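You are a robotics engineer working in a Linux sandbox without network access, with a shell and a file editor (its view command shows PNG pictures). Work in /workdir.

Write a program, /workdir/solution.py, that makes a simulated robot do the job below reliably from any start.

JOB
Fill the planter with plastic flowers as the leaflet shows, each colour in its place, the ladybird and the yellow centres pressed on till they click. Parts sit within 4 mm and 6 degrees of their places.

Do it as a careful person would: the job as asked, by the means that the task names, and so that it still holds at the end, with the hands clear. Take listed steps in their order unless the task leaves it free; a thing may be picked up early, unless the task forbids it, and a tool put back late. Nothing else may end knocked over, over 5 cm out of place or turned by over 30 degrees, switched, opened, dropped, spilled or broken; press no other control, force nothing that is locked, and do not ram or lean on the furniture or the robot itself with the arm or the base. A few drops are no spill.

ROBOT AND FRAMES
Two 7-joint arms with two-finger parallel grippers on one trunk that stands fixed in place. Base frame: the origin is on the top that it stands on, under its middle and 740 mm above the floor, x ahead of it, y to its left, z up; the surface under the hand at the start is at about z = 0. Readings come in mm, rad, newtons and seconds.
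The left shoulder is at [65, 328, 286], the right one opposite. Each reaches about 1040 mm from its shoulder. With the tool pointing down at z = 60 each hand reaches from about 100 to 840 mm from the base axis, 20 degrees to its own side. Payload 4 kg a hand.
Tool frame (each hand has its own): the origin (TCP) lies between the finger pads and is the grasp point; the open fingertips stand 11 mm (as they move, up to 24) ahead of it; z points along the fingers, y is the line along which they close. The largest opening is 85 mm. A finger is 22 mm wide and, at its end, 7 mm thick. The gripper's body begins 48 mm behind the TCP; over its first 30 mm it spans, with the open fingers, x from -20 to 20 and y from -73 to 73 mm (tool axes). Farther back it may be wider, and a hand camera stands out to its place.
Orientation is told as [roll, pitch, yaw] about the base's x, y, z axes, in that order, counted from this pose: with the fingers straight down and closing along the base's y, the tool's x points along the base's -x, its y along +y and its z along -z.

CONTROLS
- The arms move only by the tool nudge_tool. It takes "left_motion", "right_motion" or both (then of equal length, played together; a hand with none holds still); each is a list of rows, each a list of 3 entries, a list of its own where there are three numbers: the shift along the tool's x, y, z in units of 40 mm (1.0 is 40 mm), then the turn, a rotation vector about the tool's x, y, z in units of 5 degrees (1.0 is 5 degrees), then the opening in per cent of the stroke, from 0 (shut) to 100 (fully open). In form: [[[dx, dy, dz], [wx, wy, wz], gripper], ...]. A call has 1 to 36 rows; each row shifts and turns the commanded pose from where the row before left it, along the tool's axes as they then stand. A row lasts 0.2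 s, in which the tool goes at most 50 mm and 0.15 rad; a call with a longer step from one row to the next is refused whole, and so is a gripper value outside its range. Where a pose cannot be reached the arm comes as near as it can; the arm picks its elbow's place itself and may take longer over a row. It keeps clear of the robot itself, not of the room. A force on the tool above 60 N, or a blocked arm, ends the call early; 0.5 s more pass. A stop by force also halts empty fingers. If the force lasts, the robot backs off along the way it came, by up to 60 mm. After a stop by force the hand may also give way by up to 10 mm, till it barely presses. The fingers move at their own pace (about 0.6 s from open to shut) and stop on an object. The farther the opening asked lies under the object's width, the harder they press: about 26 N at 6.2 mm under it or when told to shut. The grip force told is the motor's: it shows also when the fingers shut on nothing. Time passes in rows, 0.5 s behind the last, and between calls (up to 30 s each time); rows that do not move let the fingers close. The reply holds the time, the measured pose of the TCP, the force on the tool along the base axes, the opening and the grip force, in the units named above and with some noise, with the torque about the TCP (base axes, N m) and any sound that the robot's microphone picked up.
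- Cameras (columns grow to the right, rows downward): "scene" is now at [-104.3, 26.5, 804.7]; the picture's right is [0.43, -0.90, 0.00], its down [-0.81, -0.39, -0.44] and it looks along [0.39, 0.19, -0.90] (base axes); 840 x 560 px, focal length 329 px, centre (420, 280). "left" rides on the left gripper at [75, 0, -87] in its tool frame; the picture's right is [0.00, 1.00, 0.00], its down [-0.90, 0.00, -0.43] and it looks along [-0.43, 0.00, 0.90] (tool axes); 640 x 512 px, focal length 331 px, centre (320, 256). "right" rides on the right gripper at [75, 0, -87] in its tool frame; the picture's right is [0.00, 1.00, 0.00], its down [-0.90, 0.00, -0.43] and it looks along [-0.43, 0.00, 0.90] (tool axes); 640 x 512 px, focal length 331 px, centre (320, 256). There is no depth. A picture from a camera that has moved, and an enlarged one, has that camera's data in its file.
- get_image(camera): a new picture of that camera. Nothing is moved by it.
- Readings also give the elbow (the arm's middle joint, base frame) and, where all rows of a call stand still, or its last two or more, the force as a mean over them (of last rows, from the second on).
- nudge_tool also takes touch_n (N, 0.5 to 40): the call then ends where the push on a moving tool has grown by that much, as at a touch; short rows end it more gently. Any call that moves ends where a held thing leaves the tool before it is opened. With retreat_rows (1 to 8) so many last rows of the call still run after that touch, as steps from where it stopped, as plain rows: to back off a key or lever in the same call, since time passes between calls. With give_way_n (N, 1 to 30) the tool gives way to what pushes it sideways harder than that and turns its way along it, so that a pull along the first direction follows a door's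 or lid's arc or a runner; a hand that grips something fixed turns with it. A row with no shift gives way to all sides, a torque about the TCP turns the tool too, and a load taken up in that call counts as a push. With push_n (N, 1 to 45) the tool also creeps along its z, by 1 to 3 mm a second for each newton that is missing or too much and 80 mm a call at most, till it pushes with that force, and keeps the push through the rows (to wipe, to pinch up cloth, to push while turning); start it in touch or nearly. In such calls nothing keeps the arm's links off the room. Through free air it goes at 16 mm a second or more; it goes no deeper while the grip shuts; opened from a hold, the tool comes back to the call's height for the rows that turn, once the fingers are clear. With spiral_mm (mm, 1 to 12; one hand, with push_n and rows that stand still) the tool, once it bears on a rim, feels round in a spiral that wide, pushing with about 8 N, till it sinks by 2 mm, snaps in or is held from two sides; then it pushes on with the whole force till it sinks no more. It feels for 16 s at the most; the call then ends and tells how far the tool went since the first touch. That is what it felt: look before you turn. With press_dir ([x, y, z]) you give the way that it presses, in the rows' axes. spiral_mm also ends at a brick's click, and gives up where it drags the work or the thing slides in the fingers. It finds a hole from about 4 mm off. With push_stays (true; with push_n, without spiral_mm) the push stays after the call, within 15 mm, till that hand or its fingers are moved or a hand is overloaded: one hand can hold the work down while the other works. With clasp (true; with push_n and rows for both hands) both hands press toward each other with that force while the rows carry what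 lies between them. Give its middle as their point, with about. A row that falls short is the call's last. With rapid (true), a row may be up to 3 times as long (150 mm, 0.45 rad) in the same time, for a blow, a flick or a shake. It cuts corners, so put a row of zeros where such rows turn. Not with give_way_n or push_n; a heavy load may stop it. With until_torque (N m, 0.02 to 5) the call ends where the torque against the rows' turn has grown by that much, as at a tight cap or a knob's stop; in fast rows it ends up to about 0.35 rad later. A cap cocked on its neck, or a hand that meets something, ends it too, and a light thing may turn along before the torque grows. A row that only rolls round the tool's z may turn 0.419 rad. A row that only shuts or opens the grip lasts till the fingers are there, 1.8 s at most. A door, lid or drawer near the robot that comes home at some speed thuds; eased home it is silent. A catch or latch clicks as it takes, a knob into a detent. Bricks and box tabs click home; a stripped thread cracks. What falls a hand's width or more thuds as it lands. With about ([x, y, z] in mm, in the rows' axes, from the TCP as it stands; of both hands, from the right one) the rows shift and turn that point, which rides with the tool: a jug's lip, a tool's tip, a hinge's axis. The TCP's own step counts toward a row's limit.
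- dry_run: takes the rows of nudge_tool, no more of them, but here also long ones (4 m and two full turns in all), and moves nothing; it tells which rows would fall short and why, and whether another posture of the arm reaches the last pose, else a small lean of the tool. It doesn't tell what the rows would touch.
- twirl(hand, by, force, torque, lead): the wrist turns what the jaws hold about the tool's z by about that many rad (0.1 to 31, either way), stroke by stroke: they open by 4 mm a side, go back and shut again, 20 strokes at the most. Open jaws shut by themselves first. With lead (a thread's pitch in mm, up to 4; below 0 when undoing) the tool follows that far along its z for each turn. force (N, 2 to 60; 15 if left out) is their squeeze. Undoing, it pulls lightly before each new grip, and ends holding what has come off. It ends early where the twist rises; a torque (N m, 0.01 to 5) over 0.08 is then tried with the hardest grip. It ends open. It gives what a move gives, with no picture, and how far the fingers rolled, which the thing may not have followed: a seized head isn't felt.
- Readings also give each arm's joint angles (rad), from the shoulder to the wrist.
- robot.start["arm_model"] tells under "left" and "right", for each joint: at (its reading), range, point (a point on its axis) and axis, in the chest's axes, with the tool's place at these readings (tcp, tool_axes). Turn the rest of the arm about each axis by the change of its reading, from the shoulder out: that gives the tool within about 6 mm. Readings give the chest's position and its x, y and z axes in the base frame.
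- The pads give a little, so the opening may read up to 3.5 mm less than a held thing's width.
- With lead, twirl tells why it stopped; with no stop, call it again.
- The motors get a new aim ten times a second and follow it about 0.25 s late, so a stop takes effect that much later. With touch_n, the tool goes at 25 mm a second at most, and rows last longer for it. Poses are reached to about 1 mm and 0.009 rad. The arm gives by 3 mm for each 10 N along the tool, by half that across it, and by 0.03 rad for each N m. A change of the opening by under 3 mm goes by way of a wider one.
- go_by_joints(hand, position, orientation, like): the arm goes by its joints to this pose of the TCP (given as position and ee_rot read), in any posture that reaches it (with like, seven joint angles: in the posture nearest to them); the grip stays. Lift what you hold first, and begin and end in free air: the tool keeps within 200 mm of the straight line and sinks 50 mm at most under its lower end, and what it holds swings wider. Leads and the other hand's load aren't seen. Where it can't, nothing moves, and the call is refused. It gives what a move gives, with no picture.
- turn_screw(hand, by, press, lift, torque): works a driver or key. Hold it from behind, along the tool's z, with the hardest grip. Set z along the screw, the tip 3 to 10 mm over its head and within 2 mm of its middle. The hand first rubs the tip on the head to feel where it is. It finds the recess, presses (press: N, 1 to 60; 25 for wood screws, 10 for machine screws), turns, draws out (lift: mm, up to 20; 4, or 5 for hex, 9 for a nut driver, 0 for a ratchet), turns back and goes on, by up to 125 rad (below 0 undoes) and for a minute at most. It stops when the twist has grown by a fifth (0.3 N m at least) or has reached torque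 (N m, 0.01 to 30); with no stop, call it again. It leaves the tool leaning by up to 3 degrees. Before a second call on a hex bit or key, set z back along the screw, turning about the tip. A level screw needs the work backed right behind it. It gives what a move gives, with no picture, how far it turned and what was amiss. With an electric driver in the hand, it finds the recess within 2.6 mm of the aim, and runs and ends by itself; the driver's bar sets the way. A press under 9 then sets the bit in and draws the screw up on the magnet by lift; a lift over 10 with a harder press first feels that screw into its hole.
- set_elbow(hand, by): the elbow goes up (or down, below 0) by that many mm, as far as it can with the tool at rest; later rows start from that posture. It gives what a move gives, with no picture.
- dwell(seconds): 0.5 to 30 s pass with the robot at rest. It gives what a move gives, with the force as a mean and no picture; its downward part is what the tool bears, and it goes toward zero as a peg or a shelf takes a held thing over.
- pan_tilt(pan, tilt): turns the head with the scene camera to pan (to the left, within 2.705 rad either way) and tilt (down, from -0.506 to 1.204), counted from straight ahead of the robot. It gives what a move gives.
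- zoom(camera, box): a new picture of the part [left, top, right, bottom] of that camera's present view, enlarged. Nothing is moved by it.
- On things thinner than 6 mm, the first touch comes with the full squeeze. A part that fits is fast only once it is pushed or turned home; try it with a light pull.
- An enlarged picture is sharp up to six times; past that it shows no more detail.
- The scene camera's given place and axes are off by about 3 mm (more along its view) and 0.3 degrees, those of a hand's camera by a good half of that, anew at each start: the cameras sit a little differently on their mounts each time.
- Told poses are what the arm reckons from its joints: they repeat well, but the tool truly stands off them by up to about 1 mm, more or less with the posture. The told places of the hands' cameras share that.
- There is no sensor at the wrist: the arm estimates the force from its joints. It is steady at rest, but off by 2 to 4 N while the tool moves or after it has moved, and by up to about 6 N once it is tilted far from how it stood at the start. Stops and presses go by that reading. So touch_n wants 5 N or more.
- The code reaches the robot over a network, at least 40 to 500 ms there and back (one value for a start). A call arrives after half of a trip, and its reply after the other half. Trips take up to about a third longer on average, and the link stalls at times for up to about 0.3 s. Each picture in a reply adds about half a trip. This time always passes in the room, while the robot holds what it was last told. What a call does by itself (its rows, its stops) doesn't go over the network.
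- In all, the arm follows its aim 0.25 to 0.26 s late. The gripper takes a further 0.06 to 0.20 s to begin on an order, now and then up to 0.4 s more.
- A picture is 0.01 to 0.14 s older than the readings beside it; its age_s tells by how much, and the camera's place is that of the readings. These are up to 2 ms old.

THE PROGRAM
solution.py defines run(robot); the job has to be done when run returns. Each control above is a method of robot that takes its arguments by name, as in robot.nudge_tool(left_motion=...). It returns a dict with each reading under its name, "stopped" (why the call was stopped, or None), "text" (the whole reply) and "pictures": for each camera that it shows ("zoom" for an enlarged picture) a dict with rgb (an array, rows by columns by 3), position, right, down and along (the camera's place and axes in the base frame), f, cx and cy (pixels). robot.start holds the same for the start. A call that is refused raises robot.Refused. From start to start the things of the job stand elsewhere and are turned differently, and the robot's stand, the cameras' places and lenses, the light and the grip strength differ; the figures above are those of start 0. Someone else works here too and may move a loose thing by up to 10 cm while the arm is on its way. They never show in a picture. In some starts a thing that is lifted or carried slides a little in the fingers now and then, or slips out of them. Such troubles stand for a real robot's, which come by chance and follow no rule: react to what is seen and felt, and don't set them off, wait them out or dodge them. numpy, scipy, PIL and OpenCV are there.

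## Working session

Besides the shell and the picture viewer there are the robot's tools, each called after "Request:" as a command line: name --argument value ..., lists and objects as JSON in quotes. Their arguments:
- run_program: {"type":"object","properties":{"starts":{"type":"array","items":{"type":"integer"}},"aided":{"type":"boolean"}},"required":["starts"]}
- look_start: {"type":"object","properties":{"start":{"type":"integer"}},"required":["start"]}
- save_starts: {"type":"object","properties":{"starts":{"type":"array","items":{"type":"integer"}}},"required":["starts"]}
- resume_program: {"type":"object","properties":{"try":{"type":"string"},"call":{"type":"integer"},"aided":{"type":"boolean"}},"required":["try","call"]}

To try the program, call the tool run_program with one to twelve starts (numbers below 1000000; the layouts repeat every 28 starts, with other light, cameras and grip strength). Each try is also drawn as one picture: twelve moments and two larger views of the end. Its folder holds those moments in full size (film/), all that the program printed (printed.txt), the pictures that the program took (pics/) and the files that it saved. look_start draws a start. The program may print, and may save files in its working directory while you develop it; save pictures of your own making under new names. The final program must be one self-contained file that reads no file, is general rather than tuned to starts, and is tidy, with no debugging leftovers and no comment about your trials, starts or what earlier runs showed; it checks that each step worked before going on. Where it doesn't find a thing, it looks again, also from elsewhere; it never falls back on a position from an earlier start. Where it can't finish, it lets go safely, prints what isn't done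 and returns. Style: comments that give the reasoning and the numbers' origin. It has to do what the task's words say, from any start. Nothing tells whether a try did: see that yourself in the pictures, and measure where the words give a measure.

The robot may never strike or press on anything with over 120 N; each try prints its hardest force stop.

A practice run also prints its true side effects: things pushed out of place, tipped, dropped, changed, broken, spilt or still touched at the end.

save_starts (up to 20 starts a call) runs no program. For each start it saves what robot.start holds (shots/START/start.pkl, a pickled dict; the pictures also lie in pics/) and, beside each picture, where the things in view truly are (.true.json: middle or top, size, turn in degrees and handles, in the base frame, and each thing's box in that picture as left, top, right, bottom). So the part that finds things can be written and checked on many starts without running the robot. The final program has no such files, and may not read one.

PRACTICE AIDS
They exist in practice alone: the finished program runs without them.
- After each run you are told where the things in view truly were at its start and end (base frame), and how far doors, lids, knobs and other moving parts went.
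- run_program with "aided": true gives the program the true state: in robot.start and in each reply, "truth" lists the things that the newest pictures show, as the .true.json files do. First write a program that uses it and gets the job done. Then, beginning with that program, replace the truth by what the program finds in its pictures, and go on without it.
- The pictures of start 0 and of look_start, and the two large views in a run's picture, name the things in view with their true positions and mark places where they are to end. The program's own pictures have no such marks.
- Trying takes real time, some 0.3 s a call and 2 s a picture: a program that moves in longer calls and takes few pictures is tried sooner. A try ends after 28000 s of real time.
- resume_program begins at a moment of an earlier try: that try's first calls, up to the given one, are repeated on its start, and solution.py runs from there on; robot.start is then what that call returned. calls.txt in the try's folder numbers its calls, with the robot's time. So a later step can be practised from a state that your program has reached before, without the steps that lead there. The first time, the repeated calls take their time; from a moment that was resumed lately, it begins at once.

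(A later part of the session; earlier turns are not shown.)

```bash
cd /workdir && wc -l src/*.py && cat build.sh && cat src/a_kit.py src/b_parts.py
```

```text
   102 src/a_kit.py
   142 src/b_parts.py
   243 src/c_vision.py
   274 src/d_find.py
   226 src/e_arm.py
   132 src/f_table.py
   121 src/g_pilot.py
   303 src/h_scout.py
   224 src/i_plan.py
   396 src/j_job.py
    44 src/z_debug.py
  2207 total
#!/bin/bash
# ./build.sh -> solution.py with logging; ./build.sh final -> clean
cd /workdir
if [ "$1" = final ]; then cat src/[a-y]_*.py | grep -v '#DBG' > solution.py; else cat src/[a-z]_*.py $1 > solution.py; fi
python3 -m py_compile solution.py
"""Builds the flower planter kit as its leaflet shows.

The scene camera finds the parts and reads the leaflet. The fits are only 0.3 mm
loose, with lead-ins of about 1.4 mm, so every part and every seat is measured again
from close by, by fitting its outline in a calibrated hand camera. Lengths are in mm,
angles in rad, and a pose is a 4 x 4 matrix in the base frame.
"""
import functools
import itertools
import math
from collections import Counter, namedtuple

import cv2
import numpy as np
from scipy.optimize import least_squares, linear_sum_assignment
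from scipy.spatial.transform import Rotation

# ---------------------------------------------------------------- geometry

UP = np.array([0.0, 0.0, 1.0])
FINGERS_DOWN = np.diag([-1.0, 1.0, -1.0])  # the tool's axes at roll = pitch = yaw = 0


class Setback(Exception):
    """A step did not work out; the caller looks again and retries."""


def wrap(angle, period=2 * math.pi):
    return (angle + period / 2) % period - period / 2


def norm(vector):
    return float(np.linalg.norm(vector))


def turn(vector):
    return cv2.Rodrigues(np.asarray(vector, float))[0]


def turn_vector(matrix):
    return Rotation.from_matrix(matrix).as_rotvec()


def heading(angle):
    return np.array([math.cos(angle), math.sin(angle), 0.0])


def bearing(vector):
    return math.atan2(vector[1], vector[0])


def pose_of(position, axes=np.eye(3)):
    pose = np.eye(4)
    pose[:3, :3], pose[:3, 3] = axes, position
    return pose


def upright(position, yaw=0.0):
    return pose_of(position, turn(UP * yaw))


def shifted(pose, shift):
    return pose_of(pose[:3, 3] + shift, pose[:3, :3])


def inverse(pose):
    return pose_of(-pose[:3, :3].T @ pose[:3, 3], pose[:3, :3].T)


def carry(pose, points):
    return np.asarray(points, float) @ pose[:3, :3].T + pose[:3, 3]


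def yaw_of(pose):
    return bearing(pose[:3, 0])


def tilt_of(pose):
    return math.acos(np.clip(pose[2, 2], -1, 1))


def apart(a, b):
    """Level distance between two poses."""
    return norm(a[:2, 3] - b[:2, 3])


def tool_axes(yaw, lean=0.0):
    """Fingers down, turned by yaw, then leant about the line on which they close."""
    return turn(UP * yaw) @ FINGERS_DOWN @ turn([0, lean, 0])


def lathe(profile, x=0.0, y=0.0, sides=36):
    """Corners of a convex round body, from (radius, height) pairs."""
    angles = np.arange(sides) * 2 * math.pi / sides
    return np.array([[x + r * math.cos(a), y + r * math.sin(a), z]
                     for r, z in profile for a in angles])


def block(xs, ys, zs):
    return np.array(list(itertools.product(xs, ys, zs)), float)


# ---------------------------------------------------------------- the kit
# Sizes are measured in close-up pictures. Each body's origin is the middle of its underside.

TRUST = 0.62  # share of an outline that must be found to believe in a thing


class Kind:
    """A sort of part.

    pieces: convex bodies that make up its shape; folds: how often it looks alike in a full
    turn (0: round); spins: the tool's yaws that can grip it; handles: the rings that the
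    fingers may close on, the first of them if it stands upright."""

    def __init__(self, name, pieces, folds=0, spins=range(0, 360, 15), handles=None):
        self.name, self.pieces, self.folds = name, pieces, folds
        self.spins = np.radians(spins)
        self.corners = np.vstack(pieces)
        self.handles = [lathe([ring]) for ring in handles] if handles else [self.corners]
        self.height = self.corners[:, 2].max()
        self.radius = np.hypot(*self.corners[:, :2].T).max()
        self.size = max(self.radius, self.height / 2)
        self.trust = 0.72 if self.size < 15 else TRUST  # many things are small and nearly round

    def tint(self, colour):
        """The colour class that shows it in close views."""
        return "greenish" if self in STEMS else colour

    def alike(self):
        """The turns about its axis that leave it as it was."""
        return np.linspace(0, 2 * math.pi, self.folds or 24, endpoint=False)

    def middle(self, pose):
        return carry(pose, UP * self.height / 2)

    def bottom(self, pose):
        return carry(pose, self.corners)[:, 2].min()

    def resting(self, axes, place):
        """Its pose with these axes, its middle over the place and its lowest point level with it."""
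        pose = pose_of(place - axes[:, 2] * self.height / 2, axes)
        return shifted(pose, UP * (place[2] - self.bottom(pose)))


def stem_pieces(length):
    return [lathe([(5, 0), (6, 1), (6, STEM_STEP)]),
            lathe([(4.5, STEM_STEP), (4.5, length - STEM_TIP)]),
            lathe([(3, length - STEM_TIP), (3, length - 1.3), (1.7, length)])]


STEM_STEP, STEM_TIP = 58.0, 20.0  # length of the thick foot and of the thin tip
DOME = [(1, 0), (1, 8.5), (0.95, 10), (0.85, 11), (0.63, 12), (0.15, 13)]
LEAF = np.array([[x, side * half, 1.8 + 0.27 * x + face]
                 for x, half in [(7, 3.8), (10, 7.2), (13, 9.4), (17, 10.1), (21, 8.9), (25, 5.7),
                                 (30.6, 0.2)] for side in (-1, 1) for face in (0, 3.2)])
PETAL = np.vstack([lathe([(8.7, 0), (9.2, 3), (8.9, 9), (7.3, 11.3), (5.5, 12.4)], x=15.9),
                   [[0, 0, 0], [0, 0, 8]]])

# A stem is held by its middle section with its tip well short of the palm. A collar is
# held across its hub, a head between one petal and the two opposite it, and the ladybird
# anywhere but on its bump of a head.
TALL = Kind("tall stem", stem_pieces(144), handles=[(4.5, 101), (4.5, 76), (6, 42), (6, 14)])
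SHORT = Kind("short stem", stem_pieces(104), handles=[(4.5, 76), (6, 42), (6, 14)])
COLLAR = Kind("leaf collar", [lathe([(10, 0), (10, 14)]), LEAF, LEAF * [-1, 1, 1]],
              folds=2, spins=(0, 180))
HEAD = Kind("head", [PETAL @ turn(UP * k * 0.4 * math.pi) for k in range(5)],
            folds=5, spins=range(18, 360, 36))
CENTRE = Kind("centre", [lathe([(9 * r, z) for r, z in DOME])])
LADYBIRD = Kind("ladybird", [lathe([(10.4 * r, z) for r, z in DOME])], folds=1,
                spins=[side + off for side in (0, 180) for off in range(-45, 46, 15)])
STEMS, SNAPS, ON_STEMS = (TALL, SHORT), (CENTRE, LADYBIRD), (COLLAR, HEAD, CENTRE)
HEAD_COLOURS = ("red", "white", "purple", "orange", "pink")
# The ladybird's black head and spots: distance from its axis, degrees from its x, radius.
MARKINGS = [(7.6, 0, 2.6)] + [(r, side * a, 1.2) for r, a in [(3.7, 65), (7.2, 108), (6.15, 150)]
                              for side in (-1, 1)]

PLANTER_TOP, HOLE_RIM, HOLE_FLOOR = 40.0, 38.4, 12.0  # the dark rim lies under the lead-in
PLANTER = [np.vstack([lathe([(14, 0), (14, PLANTER_TOP)], x, y, 24)
                      for x in (-141, 141) for y in (-23, 23)])]
PLANTER_FACE = [PLANTER[0][PLANTER[0][:, 2] > 0]]  # its glossy sides mirror the table
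HOLES = np.array([[x, 10.0, HOLE_RIM] for x in range(-120, 121, 60)])
HOLE = [lathe([(6.3, 0)])]
PEG_AT = np.array([-90.0, -21.0, PLANTER_TOP])
PEG = [lathe([(3, 0), (3, 5.8), (1.8, 7)])]
SNAP_DEPTH = 7.0  # how far the peg or a stem's tip goes into its cap
RACK_TOP, RACK_FLOOR = 38.0, 6.0
RACK = [block((-113, 113), (-25, 25), (0, RACK_TOP))]
# The leaflet is an A3 board leaning back by 30 degrees. In its view from above, the five
# yellow centres make a level row; its origin is on the table under the middle one.
DOT_HEIGHT, DOT_PITCH, LEAFLET_LEAN = 59.5, 23.6, math.radians(30)
LEAFLET_MIDDLE = 134.0
LEAFLET = [block((x - 34, x - 19), LEAFLET_MIDDLE + np.array([-211, 211]), (0, 1.74 * (x + 15)))
           for x in range(0, 150, 15)]


class Part:
    """A loose part. One that has `fallen` may lie any way up."""

    def __init__(self, kind, colour, pose, fallen=False):
        self.kind, self.colour, self.pose, self.fallen = kind, colour, pose, fallen
        self.failed = []  # holds that did not work

    def middle(self):
        return self.kind.middle(self.pose)


class Seat:
    """Where a part belongs, in the planter's frame. `depth` is how far the part slides
    after first meeting what takes it, and `stem` is the kind of stem in its hole."""

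    def __init__(self, kind, colour, hole=None):
        self.kind, self.colour, self.hole = kind, colour, hole
        self.filled = self.home = self.checked = False
        self.attempts = self.looks = self.unseen = 0
        self.failed = []  # holds with which a part could not be seated
        if kind is LADYBIRD:
            self.stem, self.depth, self.place = None, SNAP_DEPTH, upright(PEG_AT, -math.pi / 2)
            return
        self.stem = SHORT if hole % 2 else TALL
        if kind in STEMS:
            entry, self.depth = PLANTER_TOP, PLANTER_TOP - HOLE_FLOOR
        else:
            entry = HOLE_FLOOR + self.stem.height
            self.depth = {COLLAR: TALL.height - STEM_STEP, HEAD: STEM_TIP, CENTRE: SNAP_DEPTH}[kind]
        self.place = upright([*HOLES[hole, :2], entry - self.depth])

    def __str__(self):
        where = "" if self.hole is None else f" of flower {self.hole + 1}"
        return f"{self.colour} {self.kind.name}{where}"


def seats_in_order(colours):
    """The leaflet's steps 2 to 4. Within a step, low parts go first, so that the hand
    never has to work between taller neighbours."""
    low_first = (1, 3, 0, 2, 4)
    seats = [Seat(LADYBIRD, "red")]
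    seats += [Seat(SHORT if hole % 2 else TALL, "green", hole) for hole in low_first]
    seats += [Seat(COLLAR, "teal", hole) for hole in (0, 2, 4)]
    for hole in low_first:
        seats += [Seat(HEAD, colours[hole], hole), Seat(CENTRE, "yellow", hole)]
    return seats
```

```bash
cd /workdir && cat src/e_arm.py src/f_table.py src/g_pilot.py
```

```text
# ---------------------------------------------------------------- the robot

STROKE = 85.0
CAMERA_ON_TOOL = pose_of([75.0, 0.0, -87.2], np.array([[0, 1, 0], [-0.9026, 0, -0.4305],
                                                        [-0.4305, 0, 0.9026]]).T)
WRIST_TURN = 2.85  # the last joint ends at 3.05 rad either way


def fingertips(opening):
    """How far the fingertips stand ahead of the TCP, as felt on the table."""
    return float(np.interp(opening, [19, 35, 51, 68, 85], [24.4, 23.4, 21.2, 17.2, 11.4]))


def finger_boxes(opening):
    """Pads, finger backs, links and palm, as ranges along the tool's x, y and z."""
    tip, half = fingertips(opening), opening / 2
    knuckles = 64 + 9 * opening / STROKE
    boxes = [((-20, 20), (-knuckles, knuckles), (-75, -48))]
    for side in (-1, 1):
        for x, inner, outer, back, front in [(11, 0, 7.5, 38, 0), (8, 7, 14, 45, 16),
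                                             (20, 1, 16, 70, 37), (14, 14, 33, 70, 43)]:
            boxes.append(((-x, x), (side * (half + inner), side * (half + outer)),
                          (tip - back, tip - front)))
    return boxes


@functools.lru_cache(maxsize=None)
def hand_points(opening):
    """Points over the faces that the hand can turn down: fingers, body, camera, wrist."""
    boxes = finger_boxes(opening) + [((-38, 38), (-42, 42), (-90, -75)),
                                     ((58, 102), (-20, 20), (-130, -72)),
                                     ((0, 102), (-48, 48), (-220, -130))]
    faces = [lathe([(48, z) for z in range(-360, -129, 23)], sides=20),
             lathe([(57, -130), (57, -110), (57, -90), (48, -90)], sides=48)]
    for box in boxes:
        spacing = 6 if box[2][1] > -100 else 14
        xs, ys, zs = (np.linspace(a, b, int(abs(b - a) / spacing) + 2) for a, b in box)
        faces += [block(xs, ys, zs[-1:]), block(xs[[0, -1]], ys, zs)]
    return np.vstack(faces)


class Camera:
    """Takes whole pictures, and enlarged ones of a place in the room."""

    def __init__(self, robot, name):
        self.robot, self.name, self.mount = robot, name, np.zeros(6)
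        self.lens = View(robot.start["pictures"][name])

    def develop(self, picture):
        return View(picture, self.mount)

    def whole(self):
        view = self.develop(self.robot.get_image(camera=self.name)["pictures"][self.name])
        self.lens.told = view.told
        return view

    def enlarged(self, points, margin):
        self.lens.remount(self.mount)
        points = np.reshape(points, (-1, 3))
        pixels, size = self.lens.project(points), self.lens.size
        extent = np.ptp(pixels, axis=0) + 2 * margin * self.lens.scale(points.mean(axis=0))
        half = size / 2 * np.clip((extent / size).max(), 1 / 6, 1)  # sharp up to six times
        middle = np.clip((pixels.min(axis=0) + pixels.max(axis=0)) / 2, half, size - half)
        box = [int(round(edge)) for edge in (*(middle - half), *(middle + half))]
        return self.develop(self.robot.zoom(camera=self.name, box=box)["pictures"]["zoom"])


class Arm(Camera):
    """An arm with its gripper and hand camera. It is kept elbow up, in an upright plane
    through its base, so that only the hand ever comes near the things on the table."""

    def __init__(self, robot, name):
        super().__init__(robot, name)
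        start = robot.start
        model = start["arm_model"][name]
        chest = pose_of(start["chest position"], np.array(start["chest axes"]).T)
        joints, tcp = carry(chest, model["point"]), carry(chest, model["tcp"])
        self.shoulder = np.array([*joints[0, :2], joints[1, 2]])
        self.upper, self.fore = norm(joints[3] - joints[1]), norm(joints[5] - joints[3])
        self.hand = norm(tcp - joints[5])
        self.sense = math.copysign(1, model["axis"][0][2])  # the two arms are mirrored
        self.bends = model["range"][3][1] - 0.04, model["range"][5][1] - 0.1
        self.opening, self.calibrated, self.parked = STROKE, False, False
        self.part = self.grip = None  # what it holds, and its pose in the tool's frame
        self.sounds = ""
        self.note(start)
        self.aim = self.pose  # rows count from the commanded pose, which is not told

    def note(self, reply):
        angles = Rotation.from_euler("xyz", reply[f"{self.name}_ee_rot"])
        self.pose = pose_of(reply[f"{self.name}_position"], angles.as_matrix() @ FINGERS_DOWN)
        self.width = reply[f"{self.name}_grip_width"]
        self.force = np.array(reply[f"{self.name}_ft_force"])
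        self.stopped = reply["stopped"]
        self.sounds += f" {reply.get('heard') or ''}".rstrip()
        log_reply(self, reply)  #DBG

    def develop(self, picture):
        view = View(picture, self.mount)
        view.tool = view.told @ inverse(CAMERA_ON_TOOL)
        palm, *fingers = (block(*box) for box in finger_boxes(self.width))
        view.hide([palm - UP * 6, *fingers], view.tool)  # the palm's near edge is bevelled
        return view

    def enlarged(self, points, margin):
        self.lens.told = self.pose @ CAMERA_ON_TOOL
        return super().enlarged(points, margin)

    def polar(self, tool):
        """The wrist's azimuth and radius about the base, the TCP's height, the tool's turn
        from 'camera outward', and its lean."""
        wrist = tool[:3, 3] - self.hand * tool[:3, 2] - self.shoulder
        yaw = bearing(tool[:3, 1]) - math.pi / 2
        return np.array([bearing(wrist), norm(wrist[:2]), tool[2, 3],
                         wrap(yaw - bearing(wrist) - math.pi), math.atan2(tool[2, 0], -tool[2, 2])])

    def from_polar(self, azimuth, radius, z, twist, lean):
        axes = tool_axes(azimuth + twist + math.pi, lean)
        x, y, _ = self.shoulder + radius * heading(azimuth) + self.hand * axes[:, 2]
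        return pose_of([x, y, z], axes)

    def radii(self, z, lean):
        """The wrist's least and greatest radius with the TCP at this height."""
        rise = z + self.hand * math.cos(lean) - self.shoulder[2]
        spans = [self.upper ** 2 + self.fore ** 2 + 2 * self.upper * self.fore * math.cos(bend)
                 for bend in (self.bends[0], 0.3)]
        near, far = (math.sqrt(max(span - rise ** 2, 0)) for span in spans)
        return max(near, 190.0), far  # nearer than that, the hand would meet the upper arm

    def posture(self, tool):
        """The elbow-up joint angles for the pose."""
        azimuth, radius, z, _, lean = self.polar(tool)
        rise = z + self.hand * math.cos(lean) - self.shoulder[2]
        elbow = math.acos(np.clip((radius ** 2 + rise ** 2 - self.upper ** 2 - self.fore ** 2)
                                  / (2 * self.upper * self.fore), -1, 1))
        shoulder = math.atan2(radius, rise) - math.atan2(self.fore * math.sin(elbow),
                                                         self.upper + self.fore * math.cos(elbow))
        wrist = (turn(UP * azimuth) @ turn([0, shoulder + elbow, 0])).T @ tool[:3, :3]
        return [self.sense * azimuth, shoulder, 0.0, elbow,
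                -self.sense * math.atan2(wrist[1, 2], wrist[0, 2]), tilt_of(wrist),
                self.sense * math.atan2(wrist[2, 1], wrist[2, 0])]

    def leeway(self, tool):
        """By about how many mm the pose is within the joints' ranges and off the wrist's dead
        centre; below 0 if it is not."""
        azimuth, radius, z, twist, lean = self.polar(tool)
        near, far = self.radii(z, lean)
        room = min(radius - near, far - radius,
                   self.hand * min(WRIST_TURN - abs(twist), 2.6 - abs(azimuth)))
        if room < 0:
            return room
        swivel, bend, roll = self.posture(tool)[4:]
        return min(room, self.hand * min(2.0 - abs(swivel), bend - 0.2, self.bends[1] - bend,
                                         WRIST_TURN - abs(roll)))

    def reaches(self, tool):
        return self.leeway(tool) >= 0

    def play(self, rows, **options):
        grip = 100 * self.opening / STROKE
        rows = [[(shift / 40).tolist(), (np.degrees(twist) / 5).tolist(), grip]
                for shift, twist in rows]
        self.note(self.robot.nudge_tool(**{f"{self.name}_motion": rows}, **options))

    def rest(self, rows=1, **options):
        self.play([(np.zeros(3), np.zeros(3))] * rows, **options)

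    def set_opening(self, opening):
        self.opening = float(np.clip(opening, 0, STROKE))
        self.rest()

    def slide(self, target, step=30.0, **options):
        """Goes straight to the pose, at most `step` mm a row. False if it was stopped."""
        start, shift = self.aim, target[:3, 3] - self.aim[:3, 3]
        twist = turn_vector(start[:3, :3].T @ target[:3, :3])
        count = min(math.ceil(max(norm(shift) / step, norm(twist) / 0.12, 1)), 36)
        self.play([((start[:3, :3] @ turn(twist * k / count)).T @ shift / count, twist / count)
                   for k in range(count)], **options)
        done = 1.0
        if self.stopped:
            done = (self.pose[:3, 3] - start[:3, 3]) @ shift / max(shift @ shift, 1e-6)
        self.aim = pose_of(start[:3, 3] + done * shift,
                           start[:3, :3] @ turn(twist * np.clip(done, 0, 1)))
        return not self.stopped

    def move(self, target, step=30.0):
        """A straight move through free air. A press leaves the commanded pose deeper than
        the tool, so the move after it falls short and is made up for."""
        if self.slide(target, step) and norm(self.pose[:3, 3] - target[:3, 3]) > 2:
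            self.aim = pose_of(self.pose[:3, 3], self.aim[:3, :3])
            self.slide(target, step)
        self.check_arrival(target)

    def check_arrival(self, target):
        if self.stopped or norm(self.pose[:3, 3] - target[:3, 3]) > 5:
            self.aim = self.pose
            raise Setback(f"the {self.name} arm did not arrive ({self.stopped})")

    def settle(self, target, point):
        """Moves, then corrects until `point` (tool frame) is level within 0.5 mm of its aim.
        The joints stick in steps as small as that, so each correction includes a bob."""
        self.move(target, 15.0)
        for _ in range(4):
            error = (carry(target, point) - carry(self.pose, point)) * [1, 1, 0]
            if norm(error) < 0.5:
                break
            self.slide(shifted(self.aim, 0.6 * error + UP * 5))
            self.slide(shifted(self.aim, UP * -5), 2.5)

    def swing(self, target):
        angles = Rotation.from_matrix(target[:3, :3] @ FINGERS_DOWN).as_euler("xyz")
        self.parked = False
        try:
            self.note(self.robot.go_by_joints(hand=self.name, position=target[:3, 3].tolist(),
                                              orientation=angles.tolist(),
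                                              like=[float(q) for q in self.posture(target)]))
        except self.robot.Refused as refusal:
            raise Setback(f"the {self.name} arm found no way ({refusal})") from refusal
        self.aim = target
        self.check_arrival(target)

    def has_dropped(self):
        """The thinnest thing that it carries is a stem of 9 mm."""
        return self.part is not None and self.width < 4


# ---------------------------------------------------------------- the table

CELL = 2.0  # of the map of heights; what pictures show is kept at twice that
MAP_CORNER, MAP_SHAPE = np.array([-300.0, -1100.0]), (640, 1100)
TABLE_LENGTH = 1800.0
TALLEST = 290.0  # nothing on the tables stands higher than the leaflets
MAST = block((-190, 10), (-35, 35), (0, 900))  # carries the scene camera
MARGINS = (2, 6, 12, 20)  # sideways clearances by which poses are graded


def cells_of(points):
    """Map cells as (column, row): rows run along x and columns along y."""
    return ((np.asarray(points)[..., :2] - MAP_CORNER) / CELL)[..., ::-1]


class Table:
    """What is known of the table: the kit's parts, and how high anything else may stand."""

    def __init__(self, arms):
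        self.parts, self.seats = [], []
        self.bases = [arm.shoulder[:2] for arm in arms]
        self.columns = [MAST] + [lathe([(48, 0), (48, 700)], *base) for base in self.bases]
        self.planter = self.rack = self.leaflet = None
        self.ground = np.zeros((MAP_SHAPE[0] // 2, MAP_SHAPE[1] // 2, 3))
        self.ground[..., :2] = np.indices(self.ground.shape[:2]).transpose(1, 2, 0) * 2 * CELL
        self.ground[..., :2] += MAP_CORNER
        self.ceiling = np.full(self.ground.shape[:2], TALLEST, np.float32)
        # The robot stands on the table, so the strip just ahead of it is mostly bare top.
        self.bare = block(np.arange(70, 430, 8), np.arange(-230, 230, 8), [0])
        self.edge = None

    def bodies(self, but=()):
        """Pieces and pose of everything recognised."""
        found = [(pieces, pose) for pieces, pose in [(PLANTER, self.planter), (RACK, self.rack)]
                 if pose is not None]
        found += [(part.kind.pieces, part.pose) for part in self.parts if part not in but]
        found += [(seat.kind.pieces, self.planter @ seat.place)
                  for seat in self.seats if seat.filled and seat not in but]
        return found

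    def enter(self, part):
        """Adds a part. The rack is known by the row of stems in it."""
        self.parts = [other for other in self.parts
                      if norm(other.middle() - part.middle()) > 12] + [part]
        feet = np.array([other.pose[:3, 3] for other in self.parts
                         if other.kind in STEMS and not other.fallen])
        if part.kind in STEMS and len(feet) == 5:
            along = np.linalg.svd(feet - feet.mean(axis=0))[2][0]
            self.rack = upright(feet.mean(axis=0) * [1, 1, 0], bearing(along))

    def bare_mask(self, view):
        """Grows the known bare places up to where the colour changes in a step: light tints
        the top only gradually."""
        tints = cv2.GaussianBlur(view.tints(), (0, 0), 1.2)
        table = np.log(TABLE_RGB[[0, 2]] / TABLE_RGB[1])
        a, b = tints[..., 0] - table[0], tints[..., 1] - table[1]
        step = np.maximum(np.hypot(*np.gradient(a - b)), 0.7 * np.hypot(*np.gradient(a + b)))
        even = ((step < 0.016) & (a - b > -0.13) & (a - b < 0.3) & (np.abs(a + b) < 0.15)
                & (tints[..., 2] > -1.0) & (view.hidden == 0))
        even = cv2.morphologyEx(even.astype(np.uint8), cv2.MORPH_OPEN, disc(1))
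        count, labels = cv2.connectedComponents(even, connectivity=4)
        seeds = view.project(self.bare)
        votes = np.bincount(pick(labels, seeds[view.shows(seeds)]), minlength=count)
        votes[0] = 0
        mask = (votes > max(30, 0.08 * votes.max()))[labels].astype(np.uint8)
        return cv2.dilate(cv2.morphologyEx(mask, cv2.MORPH_CLOSE, disc(4)), disc(2))

    def carve(self, view):
        """A ray that ends on the bare top passed over everything on its way."""
        mask = self.bare_mask(view)
        pixels = view.project(self.ground)
        seen = self.ground[view.shows(pixels) & (pick(mask, pixels) > 0)]
        if self.edge is None:
            self.bare = seen[::2]
            self.edge = np.zeros((0, 1, 2), np.float32)
        self.edge = cv2.convexHull(np.vstack([self.edge, seen[:, None, :2].astype(np.float32)]))
        for pieces, pose in self.bodies():  # these are put into the map by their own shapes
            mask |= view.cover(pieces, pose, 9)
        # How far out each ray is known to be free; an arm's base hides what lies behind it.
        sight = mask * np.float32(1e4)
        for base in self.bases:
            covered = view.cover([lathe([(48, 0), (48, 200)], *base)], grow=6)
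            sight = np.maximum(sight, covered * np.float32(norm(base - view.eye[:2])))
        distance = np.linalg.norm((self.ground - view.eye)[..., :2], axis=2)
        for z in (200, 150, 110, 80, 55, 35, 20, 0):
            pixels = view.project(self.ground + UP * z)
            free = view.shows(pixels) & (pick(sight, pixels) > distance) & (z < view.eye[2] - 50)
            self.ceiling[free & (self.ceiling > z)] = z

    def corner(self):
        """Where the walls meet that run behind the table and along its right end."""
        if self.edge is None:
            raise Setback("the table has not been seen")
        x, y = self.edge.reshape(-1, 2).T
        return np.array([x.max(), max(y.min(), y.max() - TABLE_LENGTH)])

    def holds(self, point, inset=0.0):
        return cv2.pointPolygonTest(self.edge, (float(point[0]), float(point[1])), True) >= inset

    def floor(self, point):
        """The height of what a thing at this point lies on."""
        for (body,), pose in [(PLANTER, self.planter), (RACK, self.rack)]:
            size = body.max(axis=0)
            if pose is not None and (np.abs(carry(inverse(pose), point)) < size)[:2].all():
                return size[2]
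        return 0.0

    def heights(self, but=(), margins=MARGINS):
        """For each sideways margin, the map of the heights to stay above."""
        heights = cv2.resize(self.ceiling, MAP_SHAPE[::-1], interpolation=cv2.INTER_NEAREST)
        fixed = [(self.columns, np.eye(4))] + [(LEAFLET, self.leaflet)] * (self.leaflet is not None)
        for pieces, pose in self.bodies(but) + fixed:
            for piece in pieces:
                points = carry(pose, piece)
                area = np.zeros(MAP_SHAPE, np.uint8)
                cv2.fillConvexPoly(area, cv2.convexHull(cells_of(points).round().astype(np.int32)), 1)
                heights[(area > 0) & (heights < points[:, 2].max())] = points[:, 2].max()
        column, row = cells_of(self.corner()).astype(int)
        heights[row + 2:] = heights[:, :max(column - 2, 0)] = 2000
        return {margin: cv2.dilate(heights, disc(margin / CELL)) for margin in margins}


def intrusion(heights, points):
    """How far the points would have to rise to be clear; below 0 if they are."""
    return float((pick(heights, cells_of(points)) - points[:, 2]).max())


def clearance(maps, points):
    """The widest sideways margin that the points keep, or 0."""
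    return max([0] + [margin for margin, heights in maps.items() if intrusion(heights, points) < 0])


# ---------------------------------------------------------------- getting about

PARK_HEIGHT = 420.0  # the fingers clear the leaflets' top edges, which are at 260 mm


class Pilot:
    """Moves the arms between places. Only one of them is ever over the table."""

    def __init__(self, arms, table):
        self.arms, self.table = arms, table

    @staticmethod
    def climb(arm, stop, z):
        """The corners of the way from a stop up to the height z: straight up as far as the
        arm reaches, and from there on straightening the hand and drawing it in."""
        top = stop.copy()
        for height in np.linspace(stop[2], z, 2 + int((z - stop[2]) / 10))[1:]:
            if not arm.reaches(arm.from_polar(*stop[:2], height, *stop[3:])):
                break
            top[2] = height
        offset = arm.from_polar(*top)[:2, 3] - arm.shoulder[:2]
        radii = sorted([norm(offset), *range(200, 740, 10)], key=lambda r: abs(r - norm(offset)))
        radius = next((r for r in radii if arm.reaches(arm.from_polar(0, r, z, 0, 0))), 300)
        return top, np.array([bearing(offset), radius, z, np.clip(stop[3], -2.8, 2.8), 0.0])

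    def route(self, arm, target):
        """The lowest way up, across and down. Returns its corners in polar terms, or None."""
        points = hand_points(round(arm.width))
        if arm.part:
            points = np.vstack([points, carry(arm.grip, arm.part.kind.corners[::5])])

        def clear(corners, ground):
            way = (stop for a, b in zip(corners, corners[1:]) for stop in
                   np.linspace(a, b, 2 + int(np.abs(b - a) @ [a[1], 1, 0, 100, 300] / 20)))
            return all(intrusion(ground, carry(arm.from_polar(*stop), points)) < -12 for stop in way)

        start, end = arm.polar(arm.pose), arm.polar(target)
        near = np.abs(end - start) @ [1, 0.003, 0, 1, 1] < 0.4
        for margin in MARGINS[::-1]:  # a way that begins or ends in a tight place is as tight
            ground = self.table.heights(margins=[margin])[margin]
            for z in np.arange(max(start[2], end[2]), 560, 15):
                (top, out), (last, back) = self.climb(arm, start, z), self.climb(arm, end, z)
                tight = np.array([out, back])  # a smaller arc keeps further from the walls
                tight[:, 1] = min(out[1], back[1], 450)
                for corners in ([[top, last]] * int(near)
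                                + [[top, out, back, last], [top, out, *tight, back, last]]):
                    if clear(corners, ground):
                        return corners
        return None

    def travel(self, arm, target, descend=True):
        """Takes the tool over everything to above the target, and then down to it."""
        for other in self.arms:
            if other is not arm:
                self.park(other)
        corners = self.route(arm, target)
        if not corners:
            raise Setback("there is no clear way")
        arm.parked = False
        if corners[0][2] > arm.pose[2, 3] + 3:
            arm.move(arm.from_polar(*corners[0]))
        # Short swings keep close to the planned arc, and restore the elbow-up posture.
        for a, b in zip(corners, corners[1:]):
            azimuth, radius, z, twist, lean = np.abs(b - a)
            hops = max(azimuth / 1.2, (radius + z) / 200, twist / 6, lean / 0.47)
            for stop in np.linspace(a, b, math.ceil(hops - 0.02) + 1)[1:]:
                tool = arm.from_polar(*stop)
                if arm.reaches(tool):
                    arm.swing(tool)
                else:
                    arm.move(tool)
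        if descend:
            arm.move(target)

    def parking(self, arm):
        """Out to its own side and back, where it hides little and leaves the other arm room.
        On the way there its camera, 102 mm further out, has to pass the side wall."""
        radius = np.clip(arm.shoulder[1] - self.table.corner()[1] - 165, 195, 450)
        return np.array([math.copysign(2.2, arm.shoulder[1]), radius, PARK_HEIGHT, 0.0, 0.0])

    def park(self, arm):
        if not arm.parked:
            self.travel(arm, arm.from_polar(*self.parking(arm)), descend=False)
            arm.parked = True

    def draw_in(self):
        """Nothing is mapped at first, so both arms draw in and rise above the leaflets."""
        for arm in self.arms:
            azimuth, radius, _, twist, lean = arm.polar(arm.pose)
            arm.move(arm.from_polar(azimuth, min(radius, 380), PARK_HEIGHT, twist, lean))

    def park_both(self):
        for arm in self.arms:
            stop, parking = arm.polar(arm.pose), self.parking(arm)
            if parking[1] < stop[1]:
                arm.swing(arm.from_polar(stop[0], *parking[1:]))
            arm.swing(arm.from_polar(*parking))
            arm.parked = True

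    def hover(self, arm, place, yaw, height=150.0, aside=0.0):
        """Brings the hand as nearly as it can to this height over a place, to look at it.
        Standing `aside` toward the camera's side makes the view more slanting."""
        ground = self.table.heights(margins=[20])[20]
        points = np.vstack([hand_points(round(arm.width)), hand_points(STROKE)])
        options = []
        for off, z, ahead in itertools.product(np.arange(-6, 6) * math.pi / 6, (0, 60, 150),
                                               (0, 60, 120)):
            axes = tool_axes(yaw + off)
            stop = arm.polar(pose_of(place + UP * (height + z) + (aside - ahead) * axes[:, 0], axes))
            radius = stop[1]
            stop[1] = np.clip(radius, *np.add(arm.radii(stop[2], 0), [1, -1]))
            if abs(stop[1] - radius) < 100:
                options.append((20 * abs(off) + z + ahead + abs(stop[1] - radius),
                                arm.from_polar(*stop)))
        for _, tool in sorted(options, key=lambda option: option[0]):
            if (arm.reaches(tool) and intrusion(ground, carry(tool, points)) < -15
                    and self.route(arm, tool)):
                return self.travel(arm, tool)
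        raise Setback("there is nowhere to look at it from")
```

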